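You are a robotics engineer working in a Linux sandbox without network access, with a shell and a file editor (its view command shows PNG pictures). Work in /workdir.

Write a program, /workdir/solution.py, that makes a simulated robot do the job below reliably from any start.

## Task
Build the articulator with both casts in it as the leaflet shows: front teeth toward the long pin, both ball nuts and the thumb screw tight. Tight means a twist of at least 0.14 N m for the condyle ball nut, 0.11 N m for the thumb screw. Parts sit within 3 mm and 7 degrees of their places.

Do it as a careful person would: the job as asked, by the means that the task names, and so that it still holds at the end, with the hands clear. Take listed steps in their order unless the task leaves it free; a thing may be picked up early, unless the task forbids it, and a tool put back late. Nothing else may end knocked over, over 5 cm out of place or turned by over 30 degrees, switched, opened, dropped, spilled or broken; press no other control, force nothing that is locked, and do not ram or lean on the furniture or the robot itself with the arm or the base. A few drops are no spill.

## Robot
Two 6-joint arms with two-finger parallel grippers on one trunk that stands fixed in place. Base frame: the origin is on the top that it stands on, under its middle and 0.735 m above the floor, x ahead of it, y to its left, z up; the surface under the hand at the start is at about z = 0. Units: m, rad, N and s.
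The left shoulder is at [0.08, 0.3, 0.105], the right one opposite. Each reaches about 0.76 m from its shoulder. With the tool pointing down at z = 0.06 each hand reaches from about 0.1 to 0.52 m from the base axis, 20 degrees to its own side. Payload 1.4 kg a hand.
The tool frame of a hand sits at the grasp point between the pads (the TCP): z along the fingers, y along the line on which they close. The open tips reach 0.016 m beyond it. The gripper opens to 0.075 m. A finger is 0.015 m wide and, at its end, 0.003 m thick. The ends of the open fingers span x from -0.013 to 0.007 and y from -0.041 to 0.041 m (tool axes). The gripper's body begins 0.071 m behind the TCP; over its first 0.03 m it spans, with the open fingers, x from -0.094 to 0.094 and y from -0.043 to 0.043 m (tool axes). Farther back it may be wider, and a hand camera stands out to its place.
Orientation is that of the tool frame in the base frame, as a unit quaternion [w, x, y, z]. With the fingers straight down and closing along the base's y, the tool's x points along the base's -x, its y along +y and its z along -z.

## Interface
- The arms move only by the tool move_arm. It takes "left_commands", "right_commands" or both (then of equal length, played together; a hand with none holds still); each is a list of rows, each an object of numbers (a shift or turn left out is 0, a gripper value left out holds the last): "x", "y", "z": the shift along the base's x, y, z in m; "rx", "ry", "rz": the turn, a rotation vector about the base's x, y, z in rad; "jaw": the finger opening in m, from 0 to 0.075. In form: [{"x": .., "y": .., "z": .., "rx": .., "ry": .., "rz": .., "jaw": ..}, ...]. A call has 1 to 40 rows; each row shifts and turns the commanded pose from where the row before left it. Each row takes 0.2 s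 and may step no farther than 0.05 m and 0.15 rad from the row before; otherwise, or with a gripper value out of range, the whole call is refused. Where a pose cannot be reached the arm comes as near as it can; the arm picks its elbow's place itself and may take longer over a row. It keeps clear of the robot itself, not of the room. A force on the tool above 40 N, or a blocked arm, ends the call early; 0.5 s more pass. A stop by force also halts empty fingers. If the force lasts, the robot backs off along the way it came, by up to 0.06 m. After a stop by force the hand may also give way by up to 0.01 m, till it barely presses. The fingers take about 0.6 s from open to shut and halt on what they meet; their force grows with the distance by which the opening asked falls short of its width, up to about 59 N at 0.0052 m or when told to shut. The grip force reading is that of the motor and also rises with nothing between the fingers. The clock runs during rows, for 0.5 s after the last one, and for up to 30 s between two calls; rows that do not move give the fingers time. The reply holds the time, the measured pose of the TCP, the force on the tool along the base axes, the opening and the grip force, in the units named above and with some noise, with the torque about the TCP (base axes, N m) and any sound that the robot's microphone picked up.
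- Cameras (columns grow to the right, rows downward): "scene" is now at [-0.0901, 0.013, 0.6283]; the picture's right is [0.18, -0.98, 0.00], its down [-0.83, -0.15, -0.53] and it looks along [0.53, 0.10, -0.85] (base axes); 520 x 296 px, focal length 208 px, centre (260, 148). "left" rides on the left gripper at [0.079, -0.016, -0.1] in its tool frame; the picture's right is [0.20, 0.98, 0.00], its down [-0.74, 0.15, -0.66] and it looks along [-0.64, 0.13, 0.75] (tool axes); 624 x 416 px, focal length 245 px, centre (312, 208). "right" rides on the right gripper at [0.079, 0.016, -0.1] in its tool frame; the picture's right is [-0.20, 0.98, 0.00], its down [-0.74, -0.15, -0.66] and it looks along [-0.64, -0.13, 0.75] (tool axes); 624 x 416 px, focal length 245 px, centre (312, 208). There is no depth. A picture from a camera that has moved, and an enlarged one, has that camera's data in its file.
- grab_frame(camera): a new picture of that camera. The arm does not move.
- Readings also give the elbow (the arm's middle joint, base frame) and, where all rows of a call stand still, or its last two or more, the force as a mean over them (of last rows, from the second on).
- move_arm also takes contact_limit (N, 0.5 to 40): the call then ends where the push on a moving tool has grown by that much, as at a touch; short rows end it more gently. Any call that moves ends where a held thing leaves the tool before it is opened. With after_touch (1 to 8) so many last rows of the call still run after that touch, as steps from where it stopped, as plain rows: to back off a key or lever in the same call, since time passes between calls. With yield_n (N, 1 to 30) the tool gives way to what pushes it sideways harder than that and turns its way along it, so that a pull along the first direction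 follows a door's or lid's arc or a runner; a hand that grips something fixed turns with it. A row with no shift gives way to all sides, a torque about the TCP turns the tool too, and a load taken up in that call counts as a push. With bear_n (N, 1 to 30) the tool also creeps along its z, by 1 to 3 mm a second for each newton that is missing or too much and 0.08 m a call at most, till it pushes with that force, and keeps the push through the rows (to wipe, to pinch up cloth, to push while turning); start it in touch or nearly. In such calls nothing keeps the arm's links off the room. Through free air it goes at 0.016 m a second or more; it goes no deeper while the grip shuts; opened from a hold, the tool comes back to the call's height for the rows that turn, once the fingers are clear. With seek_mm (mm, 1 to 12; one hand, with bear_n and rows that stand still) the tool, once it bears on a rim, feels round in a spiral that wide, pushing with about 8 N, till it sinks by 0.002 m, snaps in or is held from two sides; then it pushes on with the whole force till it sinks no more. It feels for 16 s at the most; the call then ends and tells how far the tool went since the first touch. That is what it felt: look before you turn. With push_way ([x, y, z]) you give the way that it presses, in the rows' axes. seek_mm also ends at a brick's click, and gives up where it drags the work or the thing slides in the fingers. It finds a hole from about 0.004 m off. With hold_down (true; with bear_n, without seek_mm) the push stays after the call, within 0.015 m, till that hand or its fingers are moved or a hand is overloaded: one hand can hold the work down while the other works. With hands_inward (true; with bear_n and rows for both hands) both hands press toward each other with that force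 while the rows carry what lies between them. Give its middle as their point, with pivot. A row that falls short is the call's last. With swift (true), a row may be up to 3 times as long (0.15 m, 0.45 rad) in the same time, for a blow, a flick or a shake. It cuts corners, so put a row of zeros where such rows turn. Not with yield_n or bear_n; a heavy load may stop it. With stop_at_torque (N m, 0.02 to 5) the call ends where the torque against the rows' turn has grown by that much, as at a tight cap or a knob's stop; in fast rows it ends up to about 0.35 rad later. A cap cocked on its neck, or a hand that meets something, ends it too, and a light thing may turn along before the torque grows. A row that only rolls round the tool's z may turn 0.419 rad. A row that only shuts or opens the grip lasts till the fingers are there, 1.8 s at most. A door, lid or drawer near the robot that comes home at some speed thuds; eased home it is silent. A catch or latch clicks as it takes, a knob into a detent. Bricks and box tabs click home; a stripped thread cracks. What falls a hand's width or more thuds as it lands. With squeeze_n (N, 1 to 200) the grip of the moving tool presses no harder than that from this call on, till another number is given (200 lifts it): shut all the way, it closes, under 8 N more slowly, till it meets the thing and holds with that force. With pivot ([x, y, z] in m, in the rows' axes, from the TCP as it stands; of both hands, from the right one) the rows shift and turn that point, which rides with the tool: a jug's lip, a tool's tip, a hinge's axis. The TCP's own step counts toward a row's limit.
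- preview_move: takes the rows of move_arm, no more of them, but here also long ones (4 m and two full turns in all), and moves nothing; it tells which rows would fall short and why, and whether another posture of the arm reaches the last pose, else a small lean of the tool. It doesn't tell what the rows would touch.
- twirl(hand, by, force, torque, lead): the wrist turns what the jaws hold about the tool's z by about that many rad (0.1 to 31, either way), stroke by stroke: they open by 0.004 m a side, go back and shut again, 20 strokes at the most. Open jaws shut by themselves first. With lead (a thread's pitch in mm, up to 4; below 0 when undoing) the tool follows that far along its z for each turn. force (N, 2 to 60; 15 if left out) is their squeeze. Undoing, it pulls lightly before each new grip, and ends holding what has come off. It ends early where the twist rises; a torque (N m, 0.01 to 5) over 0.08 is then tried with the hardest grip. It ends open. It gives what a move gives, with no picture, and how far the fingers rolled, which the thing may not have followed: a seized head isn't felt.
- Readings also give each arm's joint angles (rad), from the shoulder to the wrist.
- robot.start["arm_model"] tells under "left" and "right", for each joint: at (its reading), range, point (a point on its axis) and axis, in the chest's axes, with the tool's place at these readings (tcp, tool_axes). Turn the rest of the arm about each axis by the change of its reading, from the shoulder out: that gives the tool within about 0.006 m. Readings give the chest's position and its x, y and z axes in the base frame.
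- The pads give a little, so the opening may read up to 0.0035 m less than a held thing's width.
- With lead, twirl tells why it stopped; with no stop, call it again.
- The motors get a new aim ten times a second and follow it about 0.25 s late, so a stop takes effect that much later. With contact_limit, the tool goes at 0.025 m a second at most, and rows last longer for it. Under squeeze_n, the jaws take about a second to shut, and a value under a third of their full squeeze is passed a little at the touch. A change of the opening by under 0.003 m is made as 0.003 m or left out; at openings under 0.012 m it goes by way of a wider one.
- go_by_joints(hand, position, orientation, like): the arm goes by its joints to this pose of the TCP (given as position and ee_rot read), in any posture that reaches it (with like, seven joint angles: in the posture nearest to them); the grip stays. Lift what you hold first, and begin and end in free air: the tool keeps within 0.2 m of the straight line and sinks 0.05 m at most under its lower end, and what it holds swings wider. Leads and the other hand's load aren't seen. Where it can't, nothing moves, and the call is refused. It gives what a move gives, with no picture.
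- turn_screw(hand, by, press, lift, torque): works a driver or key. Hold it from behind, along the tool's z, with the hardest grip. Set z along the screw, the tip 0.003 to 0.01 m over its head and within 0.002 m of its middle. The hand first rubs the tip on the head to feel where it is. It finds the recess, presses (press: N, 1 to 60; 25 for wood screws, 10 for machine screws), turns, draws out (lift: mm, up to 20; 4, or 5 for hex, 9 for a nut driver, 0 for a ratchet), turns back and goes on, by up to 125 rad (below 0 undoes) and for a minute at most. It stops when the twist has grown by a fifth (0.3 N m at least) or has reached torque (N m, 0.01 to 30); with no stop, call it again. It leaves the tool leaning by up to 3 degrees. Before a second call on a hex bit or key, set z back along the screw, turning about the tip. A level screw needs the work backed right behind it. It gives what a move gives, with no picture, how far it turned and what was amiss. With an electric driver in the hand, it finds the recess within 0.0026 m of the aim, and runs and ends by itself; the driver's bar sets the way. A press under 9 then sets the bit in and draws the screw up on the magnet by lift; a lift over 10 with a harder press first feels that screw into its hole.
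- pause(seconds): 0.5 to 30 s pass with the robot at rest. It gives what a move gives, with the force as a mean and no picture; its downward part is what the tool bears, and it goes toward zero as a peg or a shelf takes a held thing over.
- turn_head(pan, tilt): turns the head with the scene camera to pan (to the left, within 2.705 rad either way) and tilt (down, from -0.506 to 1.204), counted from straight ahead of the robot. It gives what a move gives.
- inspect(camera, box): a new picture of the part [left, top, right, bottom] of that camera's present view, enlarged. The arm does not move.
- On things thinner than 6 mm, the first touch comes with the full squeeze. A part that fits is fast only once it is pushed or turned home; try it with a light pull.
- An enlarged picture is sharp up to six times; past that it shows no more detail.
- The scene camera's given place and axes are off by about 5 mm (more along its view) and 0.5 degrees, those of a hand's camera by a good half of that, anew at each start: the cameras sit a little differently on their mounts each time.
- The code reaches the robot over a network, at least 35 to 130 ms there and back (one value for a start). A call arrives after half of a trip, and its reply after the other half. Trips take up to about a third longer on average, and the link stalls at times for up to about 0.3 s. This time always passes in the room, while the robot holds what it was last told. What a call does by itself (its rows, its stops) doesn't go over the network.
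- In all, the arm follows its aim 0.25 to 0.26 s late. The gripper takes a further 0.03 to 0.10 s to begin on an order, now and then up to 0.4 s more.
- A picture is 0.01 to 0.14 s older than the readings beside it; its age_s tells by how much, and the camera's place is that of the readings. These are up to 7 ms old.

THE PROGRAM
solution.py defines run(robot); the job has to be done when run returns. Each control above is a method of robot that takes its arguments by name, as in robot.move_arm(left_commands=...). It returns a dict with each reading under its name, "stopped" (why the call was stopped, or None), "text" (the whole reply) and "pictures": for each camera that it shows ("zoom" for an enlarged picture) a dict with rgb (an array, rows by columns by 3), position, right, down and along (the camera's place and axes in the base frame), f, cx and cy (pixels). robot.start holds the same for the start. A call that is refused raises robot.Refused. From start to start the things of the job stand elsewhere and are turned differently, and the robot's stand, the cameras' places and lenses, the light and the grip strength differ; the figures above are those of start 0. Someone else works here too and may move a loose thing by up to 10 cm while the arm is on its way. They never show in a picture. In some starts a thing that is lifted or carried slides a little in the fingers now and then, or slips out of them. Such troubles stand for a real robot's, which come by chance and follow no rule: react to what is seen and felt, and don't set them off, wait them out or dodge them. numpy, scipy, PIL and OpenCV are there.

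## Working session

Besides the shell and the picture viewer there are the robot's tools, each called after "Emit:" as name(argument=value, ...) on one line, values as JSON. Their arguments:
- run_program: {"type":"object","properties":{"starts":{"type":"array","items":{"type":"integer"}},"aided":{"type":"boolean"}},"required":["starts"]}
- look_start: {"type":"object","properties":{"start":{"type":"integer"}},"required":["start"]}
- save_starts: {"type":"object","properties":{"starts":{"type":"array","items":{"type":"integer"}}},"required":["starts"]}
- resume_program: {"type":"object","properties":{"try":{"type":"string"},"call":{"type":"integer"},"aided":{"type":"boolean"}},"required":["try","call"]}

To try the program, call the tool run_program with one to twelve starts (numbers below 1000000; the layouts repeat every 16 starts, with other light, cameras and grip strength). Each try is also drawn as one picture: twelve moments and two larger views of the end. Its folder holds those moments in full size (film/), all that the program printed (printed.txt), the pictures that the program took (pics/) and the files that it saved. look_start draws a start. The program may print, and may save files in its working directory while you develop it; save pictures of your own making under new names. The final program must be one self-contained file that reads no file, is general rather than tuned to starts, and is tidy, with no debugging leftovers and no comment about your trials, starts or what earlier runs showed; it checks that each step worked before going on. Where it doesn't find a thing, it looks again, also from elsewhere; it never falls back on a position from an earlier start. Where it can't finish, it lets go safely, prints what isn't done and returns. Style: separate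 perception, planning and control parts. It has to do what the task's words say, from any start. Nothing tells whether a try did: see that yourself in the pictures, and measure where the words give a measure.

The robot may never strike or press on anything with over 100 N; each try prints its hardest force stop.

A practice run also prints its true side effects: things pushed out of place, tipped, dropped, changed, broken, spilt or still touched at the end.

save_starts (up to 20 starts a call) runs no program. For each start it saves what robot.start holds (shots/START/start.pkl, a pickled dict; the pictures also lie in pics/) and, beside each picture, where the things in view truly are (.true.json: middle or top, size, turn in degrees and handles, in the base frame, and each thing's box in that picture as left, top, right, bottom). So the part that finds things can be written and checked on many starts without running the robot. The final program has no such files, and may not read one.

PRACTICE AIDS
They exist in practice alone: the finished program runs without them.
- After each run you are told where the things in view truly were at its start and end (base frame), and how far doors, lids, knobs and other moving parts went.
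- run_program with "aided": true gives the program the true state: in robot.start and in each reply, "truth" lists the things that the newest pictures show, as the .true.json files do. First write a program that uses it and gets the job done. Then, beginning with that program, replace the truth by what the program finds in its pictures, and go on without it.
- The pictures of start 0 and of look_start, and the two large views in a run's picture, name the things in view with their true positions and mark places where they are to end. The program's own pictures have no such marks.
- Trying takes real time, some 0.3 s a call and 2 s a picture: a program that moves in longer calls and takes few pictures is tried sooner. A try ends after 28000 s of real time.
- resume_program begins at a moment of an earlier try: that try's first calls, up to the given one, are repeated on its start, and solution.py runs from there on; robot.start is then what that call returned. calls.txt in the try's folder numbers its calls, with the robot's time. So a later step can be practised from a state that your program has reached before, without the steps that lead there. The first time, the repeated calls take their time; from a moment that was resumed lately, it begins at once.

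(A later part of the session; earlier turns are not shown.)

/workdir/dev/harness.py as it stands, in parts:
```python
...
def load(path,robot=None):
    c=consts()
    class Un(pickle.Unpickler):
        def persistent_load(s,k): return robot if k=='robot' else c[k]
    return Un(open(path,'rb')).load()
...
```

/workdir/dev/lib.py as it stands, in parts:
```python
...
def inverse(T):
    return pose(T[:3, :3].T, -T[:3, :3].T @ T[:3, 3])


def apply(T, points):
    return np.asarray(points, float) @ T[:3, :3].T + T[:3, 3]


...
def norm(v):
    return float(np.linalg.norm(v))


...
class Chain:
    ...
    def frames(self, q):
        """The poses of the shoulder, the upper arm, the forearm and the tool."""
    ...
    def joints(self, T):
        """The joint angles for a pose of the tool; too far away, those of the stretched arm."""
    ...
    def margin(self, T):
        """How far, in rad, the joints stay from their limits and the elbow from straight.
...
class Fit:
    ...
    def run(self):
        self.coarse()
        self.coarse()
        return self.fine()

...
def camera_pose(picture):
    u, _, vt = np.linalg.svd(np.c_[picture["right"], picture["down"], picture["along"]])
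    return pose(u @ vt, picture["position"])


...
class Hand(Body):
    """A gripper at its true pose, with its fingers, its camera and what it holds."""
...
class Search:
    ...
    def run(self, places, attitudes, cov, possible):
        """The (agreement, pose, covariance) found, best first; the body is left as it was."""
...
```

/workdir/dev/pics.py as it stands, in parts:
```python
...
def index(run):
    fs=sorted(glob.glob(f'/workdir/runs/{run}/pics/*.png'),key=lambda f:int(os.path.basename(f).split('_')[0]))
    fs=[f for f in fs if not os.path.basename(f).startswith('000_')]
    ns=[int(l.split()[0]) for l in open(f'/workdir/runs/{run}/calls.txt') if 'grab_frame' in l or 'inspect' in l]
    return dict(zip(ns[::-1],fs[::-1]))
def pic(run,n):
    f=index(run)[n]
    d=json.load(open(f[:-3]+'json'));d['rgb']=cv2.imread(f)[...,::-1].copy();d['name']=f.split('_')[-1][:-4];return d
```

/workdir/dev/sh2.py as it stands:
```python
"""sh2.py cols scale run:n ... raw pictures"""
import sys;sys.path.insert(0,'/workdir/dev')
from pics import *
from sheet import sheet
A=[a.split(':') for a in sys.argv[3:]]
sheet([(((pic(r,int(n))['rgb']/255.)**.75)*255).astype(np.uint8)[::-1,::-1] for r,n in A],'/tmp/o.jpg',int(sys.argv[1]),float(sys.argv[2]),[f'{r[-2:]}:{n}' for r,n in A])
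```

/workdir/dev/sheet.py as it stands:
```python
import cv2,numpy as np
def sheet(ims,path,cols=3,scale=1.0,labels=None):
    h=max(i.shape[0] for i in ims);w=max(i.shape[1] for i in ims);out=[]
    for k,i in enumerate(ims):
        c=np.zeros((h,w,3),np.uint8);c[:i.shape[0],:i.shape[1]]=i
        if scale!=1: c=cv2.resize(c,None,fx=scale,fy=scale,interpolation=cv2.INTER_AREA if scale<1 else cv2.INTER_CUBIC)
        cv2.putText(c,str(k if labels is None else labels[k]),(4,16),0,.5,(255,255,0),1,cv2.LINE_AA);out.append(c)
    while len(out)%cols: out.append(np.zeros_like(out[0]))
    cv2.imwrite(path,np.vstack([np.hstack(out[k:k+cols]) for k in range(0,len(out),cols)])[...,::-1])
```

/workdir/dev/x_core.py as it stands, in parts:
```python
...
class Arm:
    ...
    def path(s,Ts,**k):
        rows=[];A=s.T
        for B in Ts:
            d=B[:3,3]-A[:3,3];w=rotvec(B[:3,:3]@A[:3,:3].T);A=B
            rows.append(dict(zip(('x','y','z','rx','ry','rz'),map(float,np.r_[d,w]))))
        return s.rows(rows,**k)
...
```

View /tmp/o.jpg

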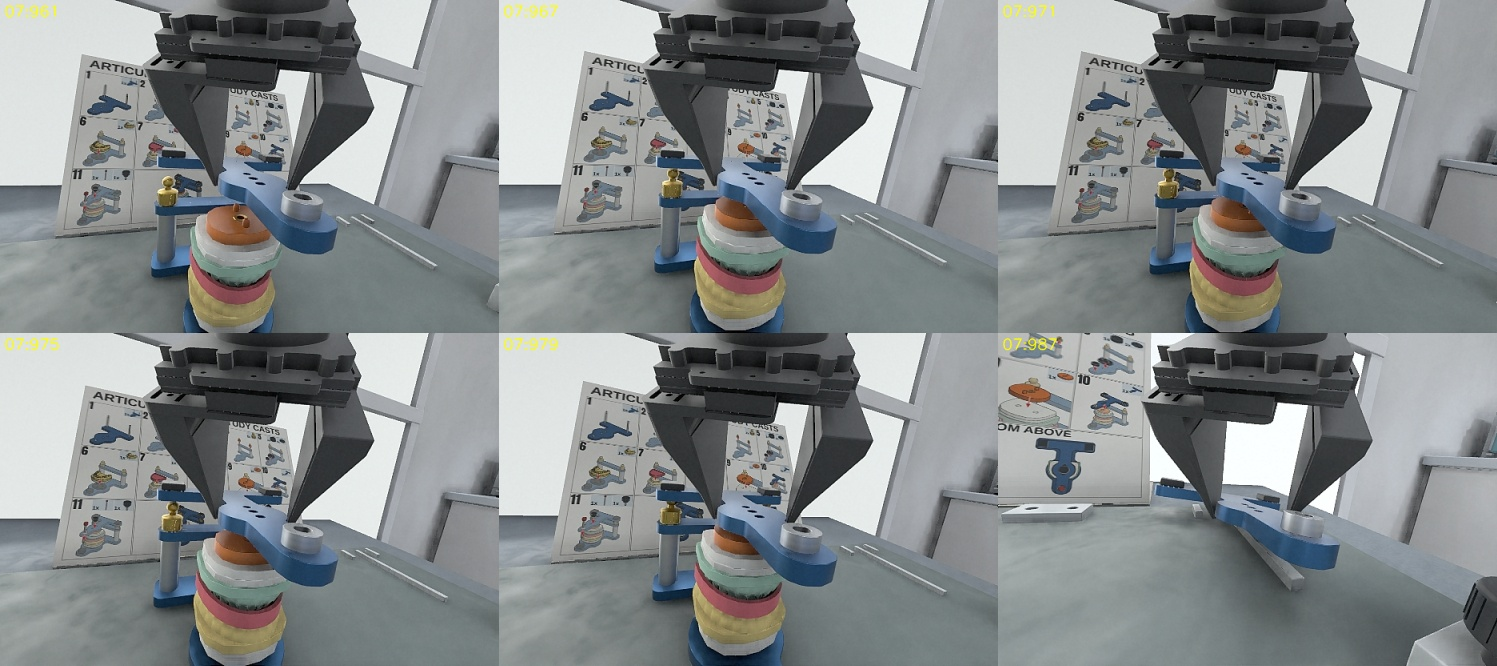

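```bash
cd /workdir/dev; export OMP_NUM_THREADS=1; cat replay.py | head -80; cat pics.py; grep -n "UPPER_ARM\|\"upper arm\"" -A14 src/c_parts.py | head -80
```

```text
"""replay.py run first last : perception only, on the recorded pictures"""
from harness import *
from pics import pic,index
import re
run,first,last=sys.argv[1],int(sys.argv[2]),int(sys.argv[3])
os.makedirs(f'/tmp/rp/{run}',exist_ok=True);os.chdir(f'/tmp/rp/{run}');open('log.txt','w')
class R:
    def grab_frame(s,camera): G.n=s.n;return {'pictures':{camera:pic(run,s.n)}}
    def inspect(s,camera,box): s.n+=1;G.n=s.n;return {'pictures':{'zoom':pic(run,s.n)}}
r=R();install()
L=[l.split() for l in open(f'/workdir/runs/{run}/log.txt') if l[0].isdigit()]
cks=[int(l[0]) for l in L if 'checkpoint' in l];first=min(c for c in cks if c>=first)
ck=lambda n:load(f'/workdir/runs/{run}/ck/{n:04d}.pkl',r)
J=G.job=ck(first)[0];S=J.scene
for h in S.hands: h.camera.housing=h.links
t0=time.time();ev={}
for l in L:
    n=int(l[0])
    if n<first or n>last: continue
    if 'checkpoint' in l:
        phase=l[4];k=0;log(*l[2:])
        if phase in('recover','end'): break
        old,_,a=ck(n);part=S.parts[old.scene.parts.index(a[0])]
        nxt=ck(min([c for c in cks if c>n]))[0]
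        for h,o in zip(S.hands,nxt.scene.hands): h.set_reading(o.read) if near(difference(o.read,o.chain.forward(Job.PARK[o.side])),30,30,10) else 0
    elif n==first: continue
    elif l[2]=='m':
        h=S.hands[any(x.startswith('r=') for x in l[3:5])];h.width=float(l[l.index('w')+1])*MM
        for f in h.fingers: f.local=pose(None,[0,f.name*h.width/2,0])
        if phase=='pick' and l[3].startswith('squeeze'): S.take_up(h,part,min(part.kind.grips,key=lambda g:abs(g.width-h.width)))
        if phase=='place' and h.load and h.width>h.load_width+4*MM: h.load=None;S.add_to_base(part)
    elif l[2]=='look':
        h=S.hands[l[3]=='r'];v=int(l[4]);r.n=n-v+1
        if phase=='place' and h.load: s=.5 if k else 1.5;part.loosen(s,1.6*s);S.base.loosen(.5,.3)
        if phase=='tighten': part.doubt(resting(0.2, 0.1, 1.0, 0.3));S.base.loosen(.7,.4)
        k+=1;fit=S.look(h,part if v>1 else None,overhead=v>2);ev.setdefault(part.name,[]).append((fit.support(part)[0],fit.evidence(part)))
        if phase!='pick' and not h.load: log('== after',part.name,V(rel(part)))
print(run,n,f'{(time.time()-t0)/G.looks:.1f}s/look')
for p in S.parts:
    if p.name in ev: print(f'{p.name:14}',V(rel(p)),'support/evidence min',V(np.min(ev[p.name],0),2),'mean',V(np.mean(ev[p.name],0),2))
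import json,glob,cv2,functools,os,numpy as np
@functools.cache
def index(run):
    fs=sorted(glob.glob(f'/workdir/runs/{run}/pics/*.png'),key=lambda f:int(os.path.basename(f).split('_')[0]))
    fs=[f for f in fs if not os.path.basename(f).startswith('000_')]
    ns=[int(l.split()[0]) for l in open(f'/workdir/runs/{run}/calls.txt') if 'grab_frame' in l or 'inspect' in l]
    return dict(zip(ns[::-1],fs[::-1]))
def pic(run,n):
    f=index(run)[n]
    d=json.load(open(f[:-3]+'json'));d['rgb']=cv2.imread(f)[...,::-1].copy();d['name']=f.split('_')[-1][:-4];return d
243:UPPER_ARM = Kind("upper arm", upper_arm_shape(), "blue", 1, 8,
244-                 [Grip(28, -3, 40, depth=8), Grip(52, 0.5, 0, range(-30, 31, 10), 4.5)],
245-                 on="upper plate", place=(0, 0, 9), travel=10,
246-                 tops=[(-20, 0, 9.9), (20, 0, 9.9), (65, 0, 9.9)],
247-                 spares=[Grip(28, 1, -38), *(Grip(26, 1, 80, ACROSS, y=y) for y in (-33, 33))])
248-PIN = Kind("incisal pin", pin_shape(), "pink", 0, 0, [Grip(15, 98, 0, ALL_ROUND, 6)],
249:           on="upper arm", place=(-59, 0, -78), travel=96, tips=(88,),
250-           spares=[Grip(7.8, z, 0, ALL_ROUND) for z in (70, 40, 15)])
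251-SCREW = Kind("thumb screw", screw_shape(), None, 0, 13.5, [Grip(24.6, 22, 0, ALL_ROUND)],
252:             on="upper arm", place=(0, 0, -6.8), travel=16.8, thread=6.6, torque=0.11,
253-             tips=(90, 67, 180), spares=[Grip(5.8, 2, 0, ALL_ROUND)])
```

```bash
cd /workdir/dev; export OMP_NUM_THREADS=1; R=036_start107; python3 sh2.py 3 0.8 $R:968 $R:972 $R:976 $R:980 $R:1056 $R:1060 $R:1064 $R:1068 $R:1072; python3 - <<'E'
import sys;sys.path.insert(0,'/workdir/dev')
from pics import *
for n in (961,967,971,975,979,1049,1055,1059,1063,1067,1071,1078):
    p=pic('036_start107',n);print(n,p['position'],p['along'],p['right'])
E
```

```text
961 [0.1892, 0.1832, 0.189] [0.9445, -0.2756, -0.1787] [0.2534, 0.9576, -0.1373]
967 [0.1921, 0.1895, 0.1723] [0.9479, -0.2809, -0.1503] [0.2622, 0.9558, -0.1326]
971 [0.1921, 0.1885, 0.1714] [0.9486, -0.2838, -0.1404] [0.2651, 0.9543, -0.138]
975 [0.1922, 0.189, 0.171] [0.9495, -0.2814, -0.1387] [0.2632, 0.9551, -0.1361]
979 [0.1916, 0.1886, 0.1639] [0.949, -0.2823, -0.1407] [0.2644, 0.9552, -0.1331]
1049 [0.1906, 0.1933, 0.1795] [0.9372, -0.3258, -0.1241] [0.3076, 0.9402, -0.1463]
1055 [0.1971, 0.2005, 0.165] [0.9335, -0.3474, -0.089] [0.3349, 0.9332, -0.1302]
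1059 [0.1967, 0.2004, 0.1654] [0.9327, -0.3501, -0.0875] [0.3369, 0.9316, -0.1364]
1063 [0.1962, 0.2008, 0.1585] [0.9334, -0.3499, -0.0799] [0.3377, 0.9317, -0.1341]
1067 [0.1966, 0.2002, 0.1525] [0.9344, -0.3488, -0.0724] [0.3371, 0.9315, -0.1362]
1071 [0.2018, 0.1994, 0.1621] [0.9202, -0.3624, -0.1483] [0.3431, 0.9288, -0.1404]
1078 [0.2055, 0.1965, 0.1829] [0.9261, -0.3591, -0.115] [0.3421, 0.9285, -0.1445]
```

View /tmp/o.jpg

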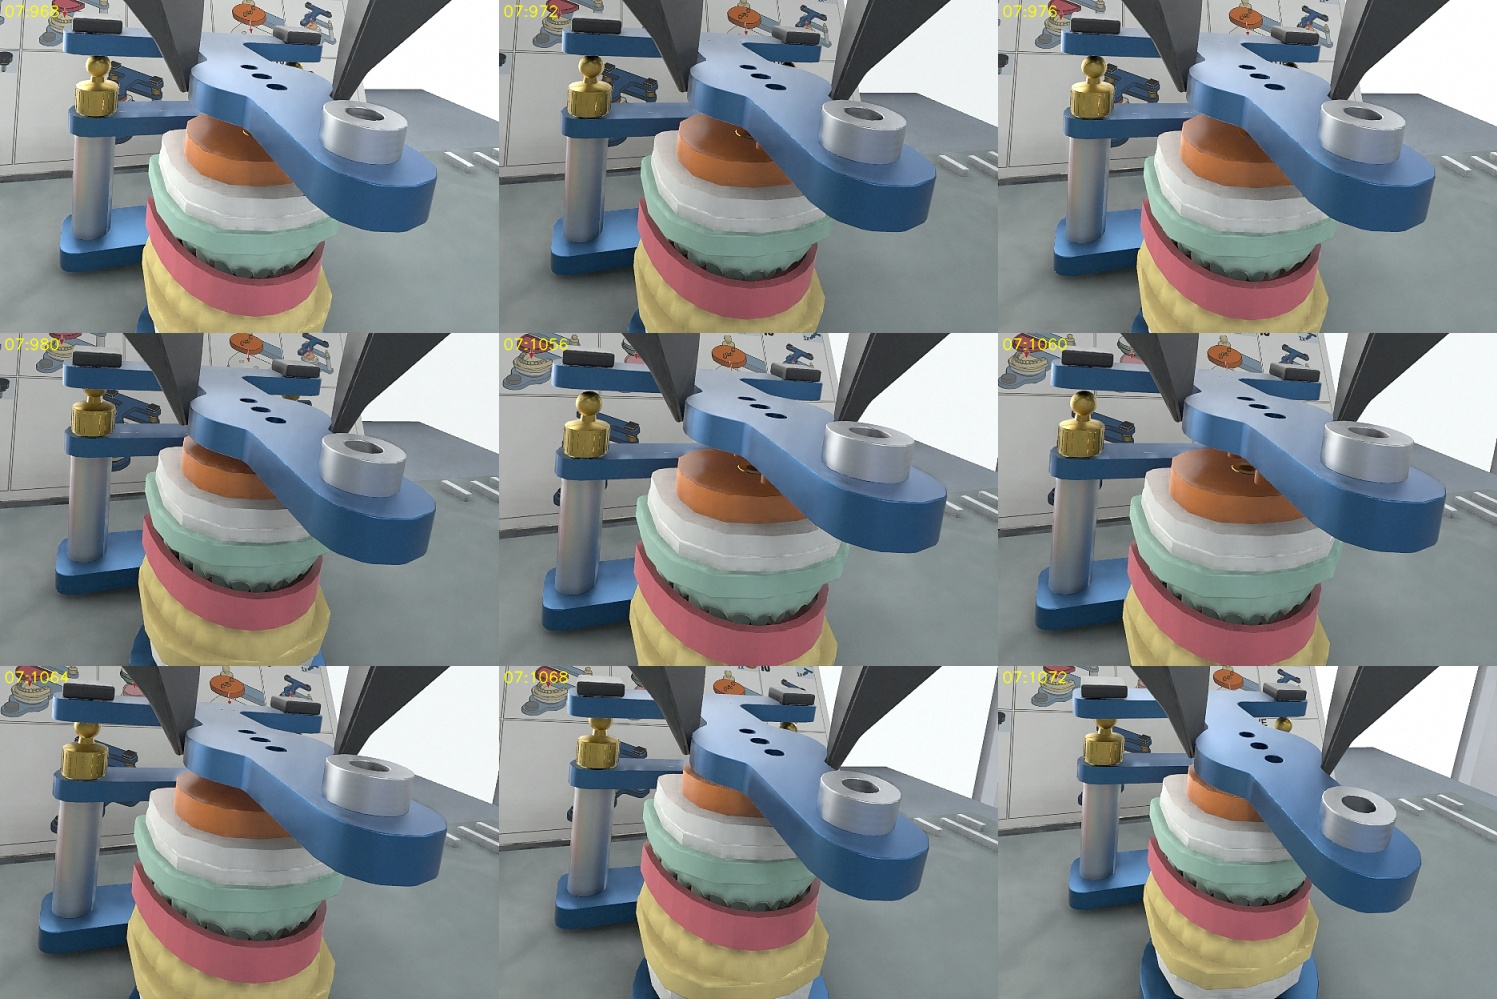

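Emit:
save_starts(starts=[98,99,100,101,102,103,104,105,106,107,108,109])

```text
shots/98: start.pkl, pics/000_scene.true.json, pics/000_right.true.json, pics/000_left.true.json
shots/99: start.pkl, pics/000_scene.true.json, pics/000_right.true.json, pics/000_left.true.json
shots/100: start.pkl, pics/000_scene.true.json, pics/000_right.true.json, pics/000_left.true.json
shots/101: start.pkl, pics/000_scene.true.json, pics/000_right.true.json, pics/000_left.true.json
shots/102: start.pkl, pics/000_scene.true.json, pics/000_right.true.json, pics/000_left.true.json
shots/103: start.pkl, pics/000_scene.true.json, pics/000_right.true.json, pics/000_left.true.json
shots/104: start.pkl, pics/000_scene.true.json, pics/000_right.true.json, pics/000_left.true.json
shots/105: start.pkl, pics/000_scene.true.json, pics/000_right.true.json, pics/000_left.true.json
shots/106: start.pkl, pics/000_scene.true.json, pics/000_right.true.json, pics/000_left.true.json
shots/107: start.pkl, pics/000_scene.true.json, pics/000_right.true.json, pics/000_left.true.json
shots/108: start.pkl, pics/000_scene.true.json, pics/000_right.true.json, pics/000_left.true.json
shots/109: start.pkl, pics/000_scene.true.json, pics/000_right.true.json, pics/000_left.true.json
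```

```bash
cd /workdir/dev; cat src/e_hand.py; sed -n 1,300p src/h_plan.py; grep -n "class Chain" -A75 src/a_geometry.py
```

```text
def camera_pose(picture):
    u, _, vt = np.linalg.svd(np.c_[picture["right"], picture["down"], picture["along"]])
    return pose(u @ vt, picture["position"])


def tool_pose(reply, side):
    w, x, y, z = reply[side + "_ee_rot"]
    return pose(Rotation.from_quat([x, y, z, w]).as_matrix(), reply[side + "_position"])


def row_of(change):
    """The row of a move that makes this difference of poses."""
    return dict(zip(("x", "y", "z", "rx", "ry", "rz"), change.tolist()))


class Deviation:
    """Learns, as a Gaussian process, how a hand's true pose differs from the one that is read."""

    USUAL = np.array([0.0, 0.0, 1.8, 1.1, 0.0, 0.0])
    SMOOTH, SMOOTH_RANGE = spread(2.5, 0.5), 0.8
    DRIFT, DRIFT_RANGE = spread(0.8, 0.25), 0.5
    NOISE = spread(0.15, 0.04)
    MEMORY = 36

    def __init__(self, chain):
        self.chain, self.seen, self.travel = chain, [], 0.0
        self.inverse = self.weights = None

    def describe(self, read):
        """The effects of joint offsets and gains, and of offsets in the base and in the tool."""
        q = self.chain.joints(read)
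        J = self.chain.jacobian(q)
        effects = np.c_[J * 1.0 * DEG, J * (q - self.USUAL) * 0.7 * DEG, np.sqrt(spread(4, 1.8)),
                        np.kron(np.eye(2), read[:3, :3]) @ np.sqrt(spread(1.5, 0.8))]
        return effects, q, self.travel

    def kernel(self, these, those):
        (A, qa, ta), (B, qb, tb) = ([np.array(x) for x in zip(*side)] for side in (these, those))
        apart = (((qa[:, None] - qb) * [1, 1, 1, 1, 1, 0.5]) ** 2).sum(2)
        return (np.concatenate(A) @ np.concatenate(B).T
                + np.kron(np.exp(-0.5 * apart / self.SMOOTH_RANGE ** 2), self.SMOOTH)
                + np.kron(np.exp(-np.abs(ta[:, None] - tb) / self.DRIFT_RANGE), self.DRIFT))

    def learn(self, read, true, cov):
        self.seen.append((self.describe(read), difference(read, true), cov + self.NOISE))
        if len(self.seen) > self.MEMORY:
            q = np.array([s[0][1] for s in self.seen])
            apart = np.linalg.norm(q[:, None] - q, axis=2) + 9 * np.tril(np.ones((len(q),) * 2))
            del self.seen[int(np.argmin(apart[:-4].min(1)))]
        places, errors, noises = zip(*self.seen)
        self.inverse = np.linalg.inv(self.kernel(places, places) + block_diag(*noises))
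        self.weights = self.inverse @ np.concatenate(errors)

    def predict(self, read):
        here = [self.describe(read)]
        cov = self.kernel(here, here) + self.NOISE
        if not self.seen:
            return np.zeros(6), cov
        across = self.kernel(here, [s[0] for s in self.seen])
        return across @ self.weights, cov - across @ self.inverse @ across.T


class Hand(Body):
    """A gripper at its true pose, with its fingers, its camera and what it holds."""

    def __init__(self, side, start):
        super().__init__(side)
        self.side = side
        base_axis = start["arm_model"][side]["point"][0]
        self.chain = Chain([base_axis[0], base_axis[1], start["chest position"][2]])
        self.deviation = Deviation(self.chain)
        self.read = tool_pose(start, side)
        self.stated_mount = inverse(self.read) @ camera_pose(start["pictures"][side])
        self.fingers = [Body(side, shape, parent=self) for side, shape in FINGERS.items()]
        self.wrist = Body("wrist", wrist_shape(self.stated_mount[1, 3] / MM), parent=self)
        self.links = [Body("link", shape) for shape in LINKS]
        self.camera = Camera(self.stated_mount.copy(), spread(3, 0.3), self, self.links)
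        self.load, self.load_width, self.width = None, 0.0, 0.0
        self.update(start)

    def update(self, reply):
        self.width = reply[self.side + "_grip_width"]
        for finger in self.fingers:
            finger.local = pose(None, [0, finger.name * self.width / 2, 0])
        self.set_reading(tool_pose(reply, self.side))

    def set_reading(self, read):
        q = self.chain.joints(read)
        self.deviation.travel += norm(q - self.chain.joints(self.read)) + 0.002
        self.read = read
        for link, frame in zip(self.links, self.chain.frames(q)):
            link.local = frame
        error, cov = self.deviation.predict(read)
        self.local = moved(read, error)
        self.cov = recast(cov, self.local[:3, :3])

    def error_near(self, point):
        """The usual difference from the read to the true pose, for work at about this point."""
        heading = math.atan2(*(point - self.chain.foot)[1::-1])
        read = pose(tool_axes(heading, 20 * DEG), point + 30 * MM * UP)
        return self.deviation.predict(read)[0]

    def reading_for(self, T):
        """What will be read when the hand is truly at T."""
        read = moved(T, difference(self.local, self.read))
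        for _ in range(2):
            read = moved(T, -self.deviation.predict(read)[0])
        return read


# =============================================================================================
# Planning
# =============================================================================================

class Mishap(Exception):
    """A step went wrong in a way that another try may mend."""


class Unfinished(Exception):
    """The job cannot go on."""


def gap(a, A, b, B, enough):
    """The distance between two shapes at these poses; beyond `enough` it is not worked out."""
    least = enough
    for one, other, T in ((a, b, inverse(B) @ A), (b, a, inverse(A) @ B)):
        if norm(apply(T, one.middle) - other.middle) > one.radius + other.radius + enough:
            break
        points = apply(T, one.cloud)
        near = points[((points > other.low - enough) & (points < other.high + enough)).all(1)]
        if len(near):
            least = min(least, other.distance(near))
    return least


def holding(grip, heading, tilt):
    """The pose of the tool, in a part's frame, for a grip."""
    R = tool_axes(heading, tilt)
    height = grip.z - (FINGERTIP @ R[2]).min()
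    reach = (grip.z + grip.depth - height) / R[2, 2]
    return pose(R, np.r_[grip.pinch[:2] - reach * R[:2, 2], height])


def holds(part, T, floor):
    """Lists of (cost, grip, pose of the tool in the part's frame) for a part at T, one a tilt."""
    if stands(T) or part.kind.turns:
        return upright_holds(part, levelled(T), floor)
    return lying_holds(part, T)


def upright_holds(part, T, floor):
    """The part's own grips, taken less deep where an open finger would meet the top under it."""
    grips = part.kind.grips + (part.kind.spares if part.kind.turns else [])
    for grip, tilt in itertools.product(grips, np.arange(0, 56, 5) * DEG):
        aside, group = np.array([0, grip.width + RELEASE, 0]) / 2, []
        for hold in (holding(grip, heading, tilt) for heading in grip.headings):
            tips = apply(T @ hold, np.r_[FINGERTIP + aside, FINGERTIP - aside])
            lack = max(floor(tip, 4 * MM) - tip[2] for tip in tips)
            if lack < grip.depth:
                rise = np.clip(lack + 1.5 * MM, 0, grip.depth)
                group.append((grip.cost(tilt), grip, shifted(hold, rise * UP)))
        yield group


def lying_holds(part, T):
    """Grips across a round part that lies or stands on its head, the fingers closing level."""
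    for grip, tilt in itertools.product(part.kind.grips[:1] + part.kind.spares,
                                        np.arange(-40, 46, 5) * DEG):
        pinch = apply(T, grip.pinch)
        tips = max(lowest(part.shape, T) + 1.5 * MM, pinch[2] - 8 * MM)
        across = Grip(grip.width / MM, tips / MM, depth=(pinch[2] - tips) / MM)
        square = math.atan2(-T[0, 1], T[1, 1])
        tools = [shifted(holding(across, square + heading, tilt), pinch * [1, 1, 0])
                 for heading in (grip.headings if T[2, 2] < -0.8 else (0, math.pi))]
        yield [(abs(tilt), grip, inverse(T) @ tool) for tool in tools]


class Grasp:
    """How a hand takes a part: `hold` is the pose of the tool in the part's frame."""

    def __init__(self, hand, grip, hold, play, cost):
        self.hand, self.grip, self.hold, self.cost = hand, grip, hold, cost
        self.opening = min(WIDEST, grip.width + play)

    def likeness(self, other):
        angle = norm(difference(self.hold, other.hold)[3:])
        return (self.hand is other.hand) * max(0.0, 1 - angle / (35 * DEG))


class Berth:
    """A pose in which a part is to be left, coming straight down from `travel` above it.

    It may be let go leaning by any of `leans`, if it settles from there by itself.  OPEN is the
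    travel where there is nothing to catch on.
    """

    OPEN = 4 * MM

    def __init__(self, T, travel, leans=(0.0,)):
        self.T, self.travel, self.leans = T, travel, leans


class Leeway:
    """The least that the open fingers keep from a part (both sides together) and from others."""

    def __init__(self, play, room):
        self.play, self.room = play * MM, room * MM


EASY, TIGHT = Leeway(7, 1.5), Leeway(4, -1)


class Planner:
    """Chooses grasps and ways that the arms can reach and that keep clear of everything."""

    MARGIN = 0.07
    ENOUGH = 25 * MM
    ARRIVAL, LIFT = 14 * MM, 25 * MM

    def __init__(self, scene):
        self.scene = scene

    def standing(self, *but):
        """(shape, pose, extra distance) of the things that stand about."""
        scene = self.scene
        pegs = [p.home for p in scene.parts if p.kind is PILLAR and p.home is not None]
        return ([(t.shape, t.T, 0.0) for t in scene.solid_things() if t not in but]
                + [(PILLAR_PEG, T, 0.0) for T in pegs] + [(LEAFLET, scene.leaflet.T, 3 * MM)])

    def obstacles(self, hand):
        other = self.scene.other(hand)
        return self.standing(hand.load) + [(b.shape, b.T, 10 * MM)
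                                           for b in other.fingers + [other.wrist] + other.links]

    def headroom(self, points, but=None):
        """How far the points have to rise to be clear above what stands round them."""
        rise = 0.0
        for thing in self.scene.solid_things():
            if thing is not but:
                cloud = thing.cloud()
                beside = cdist(cloud[:, :2], points[:, :2]) < 16 * MM
                rise = np.max((cloud[:, 2:] - points[:, 2])[beside] + 10 * MM, initial=rise)
        return rise

    def room(self, hand, T, width, obstacles, load=None):
        """The least distance from obstacles with the tool at T; bulky pieces count as nearer."""
        pieces = [(shape, T @ pose(None, [0, side * width / 2, 0]), 0.0)
                  for side, shape in FINGERS.items()]
        pieces.append((hand.wrist.shape, T, 5 * MM))
        pieces += [(shape, frame, 8 * MM) for shape, frame in
                   zip(LINKS[1:], hand.chain.frames(hand.chain.joints(T))[1:])]
        least = min(self.ENOUGH, lowest(hand.wrist.shape, T) - BOARD_TOP - 5 * MM)
        if load is not None:
            pieces.append((load.shape, T @ load.local, 0.0))
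        for a, A, extra in pieces:
            for b, B, more in obstacles:
                least = min(least, gap(a, A, b, B, least + extra + more) - extra - more)
        return least

    # ---- grasps

    def strain(self, hand, error, poses, least=MARGIN):
        """A cost for coming near the ends of the joints' ranges."""
        margin = min(hand.chain.margin(moved(T, -error)) for T in poses)
        if margin < least:
            return math.inf
        q = hand.chain.joints(poses[0])
        return 12 * max(0.0, 0.22 - margin) + 0.25 * q[5] ** 2 + 0.4 * q[4] ** 2

    def is_barred(self, hand, T):
        """Asks the robot whether it would be in its own way with the tool at or just short of T."""
        read = shifted(hand.reading_for(T), 5 * MM * unit(hand.chain.foot - T[:3, 3]))
        rows = {hand.side + "_commands": [row_of(difference(hand.read, read))]}
        return "no clear posture" in self.scene.robot.preview_move(**rows)["text"]

    def crowding(self, hand, poses, width, obstacles, least=EASY.room):
        """A cost for coming near other things."""
        room = min(self.room(hand, T, width, obstacles) for T in poses)
        return math.inf if room < least else 3 * max(0.0, 1 - room / (10 * MM)) ** 2

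    def landings(self, part, berth, hold):
        """(cost, pose of the part in the berth's frame, poses of the tool there and above)."""
        kind, floor = part.kind, self.scene.floor(berth.T[:3, 3])
        turns = np.arange(kind.turns) * math.pi if kind.turns else kind.grips[0].headings
        for turn, lean in itertools.product(turns, berth.leans):
            T = berth.T @ pose(rot_z(turn))
            closing = (T @ hold)[:3, 1]
            if abs(closing[2]) > 0.14 and not stands(T):
                continue
            T = turned(T, lean * closing, apply(T, part.shape.middle))
            T = shifted(T, (lowest(part.shape, berth.T) - lowest(part.shape, T)) * UP)
            drop = max(0.0, floor - lowest(FINGERS[1], T @ hold))
            if drop < 4 * MM:
                T = shifted(T, drop * UP)
                above = shifted(T @ hold, (berth.travel + self.ARRIVAL) * UP)
                yield 4 * abs(lean) + drop / (2 * MM), inverse(berth.T) @ T, [T @ hold, above]

    def picks(self, hand, part, start, leeway):
        """(cost, grip, hold, poses of the tool there and above) of the holds within reach."""
        error = hand.error_near(start[:3, 3])
        lift = max(self.LIFT, self.headroom(apply(start, part.shape.cloud), part))
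        spare_cost = 2.0 if part.handled or leeway is TIGHT else math.inf
        for group in holds(part, start, self.scene.floor):
            picks = []
            for cost, grip, hold in group:
                poses = [start @ hold, shifted(start @ hold, lift * UP)]
                cost += self.strain(hand, error, poses)
                cost += spare_cost if grip in part.kind.spares else 0.0
                if cost < math.inf:
                    picks.append((cost, grip, hold, poses))
            yield from sorted(picks, key=lambda p: p[0])[:9]

    def options(self, hand, part, start, berth, leeway):
        """(grasp, poses at the start, poses at the berth) of the grasps within reach."""
        error = hand.error_near(berth.T[:3, 3])
        for pick_cost, grip, hold, pick in self.picks(hand, part, start, leeway):
            for cost, _, place in self.landings(part, berth, hold):
                cost += pick_cost + self.strain(hand, error, place)
                if cost < math.inf:
                    yield Grasp(hand, grip, hold, 14 * MM, cost), pick, place
                    yield Grasp(hand, grip, hold, leeway.play, cost + 2), pick, place

    def grasp(self, part, start, berth, failed=(), leeway=EASY):
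        """The best grasp, if any, that takes a part from a pose to a berth; failed ones cost."""
        options = [option for hand in self.scene.hands
                   for option in self.options(hand, part, start, berth, leeway)]
        for grasp, _, _ in options:
            grasp.cost += sum(grasp.likeness(f) for f in failed)
        things, crowdings, barred = self.standing(part), {}, {}

        def crowding(hand, poses, width, least=EASY.room):
            key = (hand, poses[0].round(5).tobytes(), width)
            if key not in crowdings:
                crowdings[key] = self.crowding(hand, poses, width, things, least)
            return crowdings[key]

        def is_barred(hand, T):
            key = (hand, T.round(5).tobytes())
            if key not in barred:
                barred[key] = self.is_barred(hand, T)
            return barred[key]

        best, least = None, math.inf
        for grasp, pick, place in sorted(options, key=lambda o: o[0].cost):
            if grasp.cost >= least:
                break
            grasp.cost += crowding(grasp.hand, pick, grasp.opening, leeway.room)
            if grasp.cost < least:
                grasp.cost += crowding(grasp.hand, place, grasp.grip.width + RELEASE)
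            if grasp.cost < least and not any(is_barred(grasp.hand, T) for T in pick + place):
                best, least = grasp, grasp.cost
        return best

    def landing(self, hand, berth):
        """The best pose in a berth's frame for the hand's load, as that lies in the fingers now."""
        error, things = hand.error_near(berth.T[:3, 3]), self.standing(hand.load)
        best = (math.inf, None)
        for cost, T, poses in self.landings(hand.load, berth, inverse(hand.load.local)):
            cost += self.strain(hand, error, poses, 0.0)
            if cost < best[0]:
                cost += self.crowding(hand, poses, hand.width + RELEASE, things, -1.5 * MM)
            best = min(best, (cost, T), key=lambda b: b[0])
        if best[1] is None:
            raise Mishap(f"the {hand.load.name} lies badly in the fingers")
        return best[1]

    def spots(self, part, count=3):
        """Points of the board with room for a part, preferably near it and well within reach."""
        scene = self.scene
        points = grid(scene.board.T, (-0.09, 0.09), (-0.33, 0.33), 15 * MM)
        taken = [t.cloud() for t in scene.things() if t is not part]
        taken += [apply(p.home, p.shape.cloud) for p in scene.parts
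                  if p.home is not None and (p.kind.raised or p.kind is PILLAR)]
        room = cdist(points[:, :2], np.concatenate(taken)[:, :2]).min(1) - part.shape.radius
        reach = cdist(points[:, :2], [h.chain.foot[:2] for h in scene.hands]).min(1)
        cost = (np.linalg.norm(points - part.middle, axis=1) + 10 * np.maximum(0, 30 * MM - room)
                + 3 * np.abs(reach - 0.33))
        for _ in range(count):
            best = points[np.argmin(cost)]
            cost[np.linalg.norm(points - best, axis=1) < 70 * MM] = math.inf
            yield best

    def own_berths(self, part):
        """The place that a part came from, unless something else is there now."""
        scene, kind, homes = self.scene, part.kind, []
        if part.home is not None and 0 not in kind.tips:
            homes = sorted(scene.sockets(part), key=lambda T: norm((T - part.home)[:3, 3]))[:1]
        elif part.home is not None:
            homes = [part.home]
        least = PILLAR_PEG.high[2] if kind is PILLAR else Berth.OPEN
        return [Berth(T, max(self.headroom(apply(T, part.shape.cloud), part) - 10 * MM, least))
                for T in homes if all(gap(part.shape, T, t.shape, t.T, MM) > 0
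                                      for t in scene.things() if t not in (part, scene.holder))]

    def free_berths(self, part):
        """Poses on free spots of the board in which a part can wait, upright or lying."""
        kind, square = part.kind, yaw_of(self.scene.board.T)
        squat = part.shape.high[2] < 35 * MM and not kind.turns
        leans = np.array([0, 12, -12, 24, -24] if squat else [0]) * DEG
        tips = [tip for tip in kind.tips if tip == 0 or abs(tip - math.pi / 2) < 5 * DEG]
        for tip, spot in itertools.product(tips, self.spots(part)):
            count = 8 if tip else 5 if kind.turns else 1
            point = spot + (0 if tip else part.shape.low[2]) * UP
            for turn in np.array([0, 45, -45, 90, -90, 135, -135, 180])[:count] * DEG:
                yield Berth(kind.lying(tip, square + turn, point), Berth.OPEN, leans)

    def berths(self, part):
        return self.own_berths(part) + list(self.free_berths(part))
161:class Chain:
162-    """The kinematics of one arm, with the elbow up."""
163-
164-    LOWEST = np.array([-2.5, -1.53, 0.035, -1.536, -1.53, -2.059])
165-    HIGHEST = np.array([2.5, 2.05, 3.05, 1.536, 1.53, 2.059])
166-    SHOULDER, UPPER_ARM, WRIST = 0.02, 0.264, 0.074
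167-    FOREARM = np.array([0.245, 0.0, 0.06])
168-    TOOL = np.array([-0.044, 0.0, -0.1663])
169-    HAND_BALLS = np.array([[0.082, -0.018, -0.129, 0.066], [-0.029, -0.005, -0.071, 0.12]])
170-
171-    def __init__(self, foot):
172-        self.foot = np.asarray(foot, float)
173-
174-    def frames(self, q):
175-        """The poses of the shoulder, the upper arm, the forearm and the tool."""
176-        shoulder = pose(rot_z(q[0]), self.foot)
177-        upper = shoulder @ pose(rot_y(q[1]), [self.SHOULDER, 0, 0])
178-        fore = upper @ pose(rot_y(q[2] - math.pi / 2), [0, 0, self.UPPER_ARM])
179-        wrist = fore @ pose(rot_y(q[3] - math.pi / 2), self.FOREARM)
180-        flange = wrist @ pose(rot_x(q[4]) @ rot_z(q[5]), [0, 0, -self.WRIST])
181-        return shoulder, upper, fore, flange @ pose(DOWN, self.TOOL)
182-
183-    def forward(self, q):
184-        return self.frames(q)[-1]
185-
186-    def joints(self, T):
187-        """The joint angles for a pose of the tool; too far away, those of the stretched arm."""
188-        R = T[:3, :3] @ DOWN
189-        x, y, z = T[:3, 3] - R @ self.TOOL - self.foot
190-        swing = math.atan2(y, x)
191-        M = rot_z(-swing) @ R
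192-        pitch = math.atan2(M[0, 2], M[2, 2])
193-        out = math.hypot(x, y) - self.SHOULDER + self.WRIST * math.sin(pitch)
194-        up = z + self.WRIST * math.cos(pitch)
195-        span, upper, fore = math.hypot(out, up), self.UPPER_ARM, math.hypot(*self.FOREARM)
196-        bend = (upper ** 2 + span ** 2 - fore ** 2) / (2 * upper * span)
197-        lift = math.atan2(out, up) - math.acos(min(1.0, bend))
198-        slope = (math.atan2(out - upper * math.sin(lift), up - upper * math.cos(lift))
199-                 + math.atan2(self.FOREARM[2], self.FOREARM[0]))
200-        return np.array([swing, lift, slope - lift, pitch + math.pi - slope,
201-                         -math.asin(min(1.0, max(-1.0, M[1, 2]))), math.atan2(M[1, 0], M[1, 1])])
202-
203-    def margin(self, T):
204-        """How far, in rad, the joints stay from their limits and the elbow from straight.
205-
206-        Each centimetre between the hand and the upper arm counts as 0.1 rad.
207-        """
208-        q = self.joints(T)
209-        balls = self.HAND_BALLS * [1, np.sign(self.foot[1]), 1, 1]
210-        centres = apply(inverse(self.frames(q)[1]) @ T, balls[:, :3])
211-        centres[:, 2] -= np.clip(centres[:, 2], 0.013, self.UPPER_ARM)
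212-        room = (np.linalg.norm(centres, axis=1) - balls[:, 3]).min()
213-        return min((q - self.LOWEST).min(), (self.HIGHEST - q).min(), q[2] - 0.55, 10 * room)
214-
215-    def jacobian(self, q):
216-        T = self.forward(q)
217-        return np.array([difference(T, self.forward(q + 1e-4 * e)) for e in np.eye(6)]).T / 1e-4
```

```bash
cd /workdir/dev; export OMP_NUM_THREADS=1; cat > posture.py <<'E'
import sys,pickle,json;sys.path.insert(0,'/workdir/dev')
from lib import *
from pics import index
np.set_printoptions(precision=3,suppress=True,linewidth=200)
def rooms(c,T):
    q=c.joints(T)
    balls=c.HAND_BALLS*[1,np.sign(c.foot[1]),1,1]
    centres=apply(inverse(c.frames(q)[1])@T,balls[:,:3])
    centres[:,2]-=np.clip(centres[:,2],0.013,c.UPPER_ARM)
    return np.linalg.norm(centres,axis=1)-balls[:,3]
def poses(run):
    st=pickle.load(open(f'/workdir/shots/{run.split("start")[1]}/start.pkl','rb'))
    H={s:Hand(s,st) for s in('left','right')}
    for n,f in sorted(index(run).items()):
        s=f.split('_')[-1][:-4]
        if s in H:
            d=json.load(open(f[:-3]+'json'));h=H[s]
            yield n,h,camera_pose(d)@inverse(h.stated_mount)
if __name__=='__main__':
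    for n,h,T in poses('036_start107'):
        if 940<n<1150: print(n,h.side[0],T[:3,3]*1e3,h.chain.joints(T),'margin %.3f'%h.chain.margin(T),rooms(h.chain,T)*1e3)
    for s in range(98,110):
        L=[(rooms(h.chain,T).min()*1e3,n,h.side[0]) for n,h,T in poses(f'036_start{s}')]
        print(s,' '.join(f'{n}{x}:{r:.0f}' for r,n,x in L if r<25))
E
python3 posture.py; grep -n "LINKS\b" -A8 src/c_parts.py src/b_solids.py | head -60; grep -n "def wrist_shape" -A14 src/*.py
```

```text
941 l [ 395.019 -155.844   77.7  ] [-0.991  0.804  0.973  0.765  0.304  0.48 ] margin 0.423 [228.744 245.044]
945 l [ 398.13  -154.47    46.288] [-0.984  0.836  1.033  0.695  0.305  0.491] margin 0.483 [239.348 252.012]
950 l [ 397.903 -155.143   47.1  ] [-0.986  0.825  1.054  0.673  0.308  0.492] margin 0.504 [242.556 254.099]
953 l [ 395.985 -156.293   44.303] [-0.99   0.829  1.055  0.672  0.308  0.496] margin 0.505 [243.02  254.222]
958 l [ 394.306 -154.996   63.818] [-0.989  0.838  0.954  0.784  0.302  0.497] margin 0.404 [227.162 243.206]
961 l [309.515 147.347 161.517] [-0.584 -0.371  2.084  0.749  0.097  0.134] margin 0.787 [ 97.941 160.872]
967 l [312.979 152.957 148.438] [-0.562 -0.398  2.166  0.666  0.09   0.105] margin 0.870 [ 90.058 154.401]
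971 l [313.099 151.549 148.808] [-0.565 -0.405  2.174  0.653  0.089  0.107] margin 0.876 [ 90.209 154.554]
975 l [313.332 152.359 148.618] [-0.563 -0.406  2.176  0.652  0.091  0.106] margin 0.874 [ 89.85 154.22]
979 l [312.656 151.865 141.264] [-0.568 -0.406  2.204  0.626  0.095  0.107] margin 0.846 [ 86.992 151.411]
987 l [ 388.094 -148.731   56.591] [-1.005  0.756  1.144  0.638  0.338  0.469] margin 0.594 [247.006 256.787]
993 l [ 394.867 -156.306   53.075] [-1.022  0.66   1.424  0.263  0.399  0.428] margin 0.874 [292.654 283.24 ]
999 l [ 395.193 -153.982   46.813] [-1.008  0.686  1.374  0.338  0.37   0.474] margin 0.824 [286.226 279.552]
1005 l [ 396.184 -154.386   49.774] [-1.008  0.679  1.38   0.328  0.372  0.472] margin 0.830 [287.325 280.176]
1009 l [ 397.582 -155.564   44.727] [-1.007  0.685  1.396  0.295  0.372  0.471] margin 0.846 [290.976 282.176]
1016 l [ 400.661 -158.324   73.226] [-1.008  0.66   1.335  0.359  0.383  0.475] margin 0.785 [284.783 278.043]
1023 r [ 337.145 -195.25   180.3  ] [ 0.362  0.154  1.424  1.422 -0.002 -0.003] margin 0.114 [ 80.697 148.627]
1032 l [ 396.595 -155.375   71.235] [-0.986  0.816  0.973  0.761  0.298  0.49 ] margin 0.423 [229.687 245.54 ]
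1036 l [ 399.16  -155.053   46.666] [-0.985  0.839  1.028  0.694  0.31   0.487] margin 0.478 [239.417 252.078]
1041 l [ 397.871 -156.264   44.774] [-0.986  0.838  1.036  0.685  0.301  0.49 ] margin 0.486 [240.426 252.992]
1046 l [ 396.289 -155.076   64.932] [-0.985  0.848  0.931  0.799  0.294  0.491] margin 0.381 [224.239 241.677]
1049 l [310.183 150.922 158.997] [-0.556 -0.428  2.157  0.674  0.051  0.071] margin 0.862 [ 89.381 155.299]
1055 l [316.368 155.391 148.978] [-0.53  -0.447  2.224  0.591  0.035  0.019] margin 0.826 [ 83.14  151.661]
1059 l [315.852 154.919 149.564] [-0.528 -0.45   2.225  0.591  0.028  0.02 ] margin 0.825 [ 83.052 151.544]
1063 l [315.488 155.346 143.644] [-0.53  -0.458  2.257  0.561  0.032  0.019] margin 0.793 [ 79.454 148.405]
1067 l [316.049 154.863 138.607] [-0.531 -0.462  2.283  0.53   0.033  0.021] margin 0.767 [ 77.559 146.76 ]
1071 l [319.074 152.432 138.493] [-0.515 -0.383  2.199  0.61  -0.003  0.009] margin 0.851 [ 86.189 154.943]
1078 l [323.686 149.871 163.555] [-0.518 -0.387  2.119  0.66   0.004  0.014] margin 0.876 [ 97.557 166.57 ]
1084 l [217.335 221.307 185.098] [-0.461 -0.369  1.866  1.417 -0.004 -0.001] margin 0.119 [46.785 93.097]
1093 l [ 276.612 -219.713  160.714] [-1.168  0.661  0.946  0.773 -0.032 -0.015] margin 0.396 [194.075 242.186]
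1097 l [ 277.038 -221.071  138.608] [-1.17   0.655  1.042  0.688 -0.027 -0.018] margin 0.492 [207.255 250.902]
1102 l [ 277.56  -221.29   137.051] [-1.168  0.65   1.059  0.67  -0.028 -0.013] margin 0.509 [210.037 252.676]
1106 l [ 276.323 -218.965  178.267] [-1.169  0.685  0.833  0.863 -0.028 -0.012] margin 0.283 [179.952 232.383]
1109 l [256.238 151.057 265.784] [-0.601 -0.471  1.734  1.133 -0.096 -0.092] margin 0.403 [ 93.413 162.655]
1114 l [258.897 151.317 253.41 ] [-0.589 -0.487  1.797  1.087 -0.106 -0.099] margin 0.449 [ 91.624 160.464]
1119 l [257.354 151.519 252.148] [-0.593 -0.49   1.802  1.09  -0.103 -0.099] margin 0.446 [ 90.653 159.29 ]
1123 l [256.815 151.856 246.045] [-0.59  -0.506  1.838  1.066 -0.108 -0.1  ] margin 0.470 [ 88.799 157.071]
1127 l [257.827 151.998 223.832] [-0.585 -0.536  1.946  0.992 -0.113 -0.105] margin 0.544 [ 81.961 149.183]
1131 l [257.77  151.6   202.667] [-0.581 -0.561  2.045  0.922 -0.124 -0.114] margin 0.614 [ 73.485 139.74 ]
1135 l [257.905 150.913 181.834] [-0.584 -0.582  2.139  0.85  -0.121 -0.111] margin 0.642 [ 64.185 129.584]
1139 l [258.185 151.163 161.528] [-0.583 -0.603  2.232  0.774 -0.12  -0.113] margin 0.533 [ 53.347 118.962]
1143 l [258.093 150.229 155.45 ] [-0.586 -0.606  2.258  0.75  -0.121 -0.11 ] margin 0.504 [ 50.371 116.482]
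1149 l [259.101 148.506 180.631] [-0.588 -0.588  2.155  0.825 -0.124 -0.111] margin 0.641 [ 64.055 129.838]
98 
99 882l:22 885l:22 889l:21
100 872l:20 876l:13 879l:13 883l:12
101 
102 
103 627r:24 630r:24
104 913r:24
105 
106 
107 
108 45l:24 1022r:25
109 43l:19 47l:17
src/c_parts.py:141:LINKS = [Shape(prism(rectangle(*b[:4]), *b[4:], "none"), spacing=6 * MM) for b in
src/c_parts.py-142-         [(-40, 55, -42, 42, -105, 35), (-38, 38, -42, 42, 0, 300), (0, 285, -42, 42, -30, 100)]]
src/c_parts.py-143-FINGERS = {side: finger_shape(side) for side in (1, -1)}
src/c_parts.py-144-FINGERTIP = np.array([[-5.0, 0, 14.0], [7.8, 0, 14.0]]) * MM
src/c_parts.py-145-WIDEST, RELEASE = 75 * MM, 9 * MM
src/c_parts.py-146-
src/c_parts.py-147-
src/c_parts.py-148-class Grip:
src/c_parts.py-149-    """Where a part is pinched: about the point (x, y) of its frame, the tips down to height z.
src/c_parts.py:128:def wrist_shape(camera_y):
src/c_parts.py-129-    """Boxes round the gripper's body, its motor, and the camera on its stalk."""
src/c_parts.py-130-    boxes = [(-94, 12, -46, 46, -112, -52), (-80, -8, -36, 36, -240, -112),
src/c_parts.py-131-             (-8, 70, -12, 12, -142, -112), (70, 106, camera_y - 18, camera_y + 18, -130, -92)]
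src/c_parts.py-132-    return Shape(*(prism(rectangle(*b[:4]), *b[4:], "none") for b in boxes), spacing=4 * MM)
src/c_parts.py-133-
src/c_parts.py-134-
src/c_parts.py-135-BOARD_TOP = 8 * MM
src/c_parts.py-136-BOARD = Shape(prism(rectangle(-134.7, 164.3, -399.4, 399.4), -8, 0, "none", unused=(0,), blocks=[],
src/c_parts.py-137-                    weight=0.3), spacing=4 * MM)
src/c_parts.py-138-LEAFLET = Shape(Solid([(rectangle(174, 184, -270, 270), 0), (rectangle(296, 306, -270, 270), 265)],
src/c_parts.py-139-                      "none"), spacing=4 * MM)
src/c_parts.py-140-PILLAR_PEG = Shape(peg(2.9, 0, 0, 0, 15, "none"))
src/c_parts.py-141-LINKS = [Shape(prism(rectangle(*b[:4]), *b[4:], "none"), spacing=6 * MM) for b in
src/c_parts.py-142-         [(-40, 55, -42, 42, -105, 35), (-38, 38, -42, 42, 0, 300), (0, 285, -42, 42, -30, 100)]]
```

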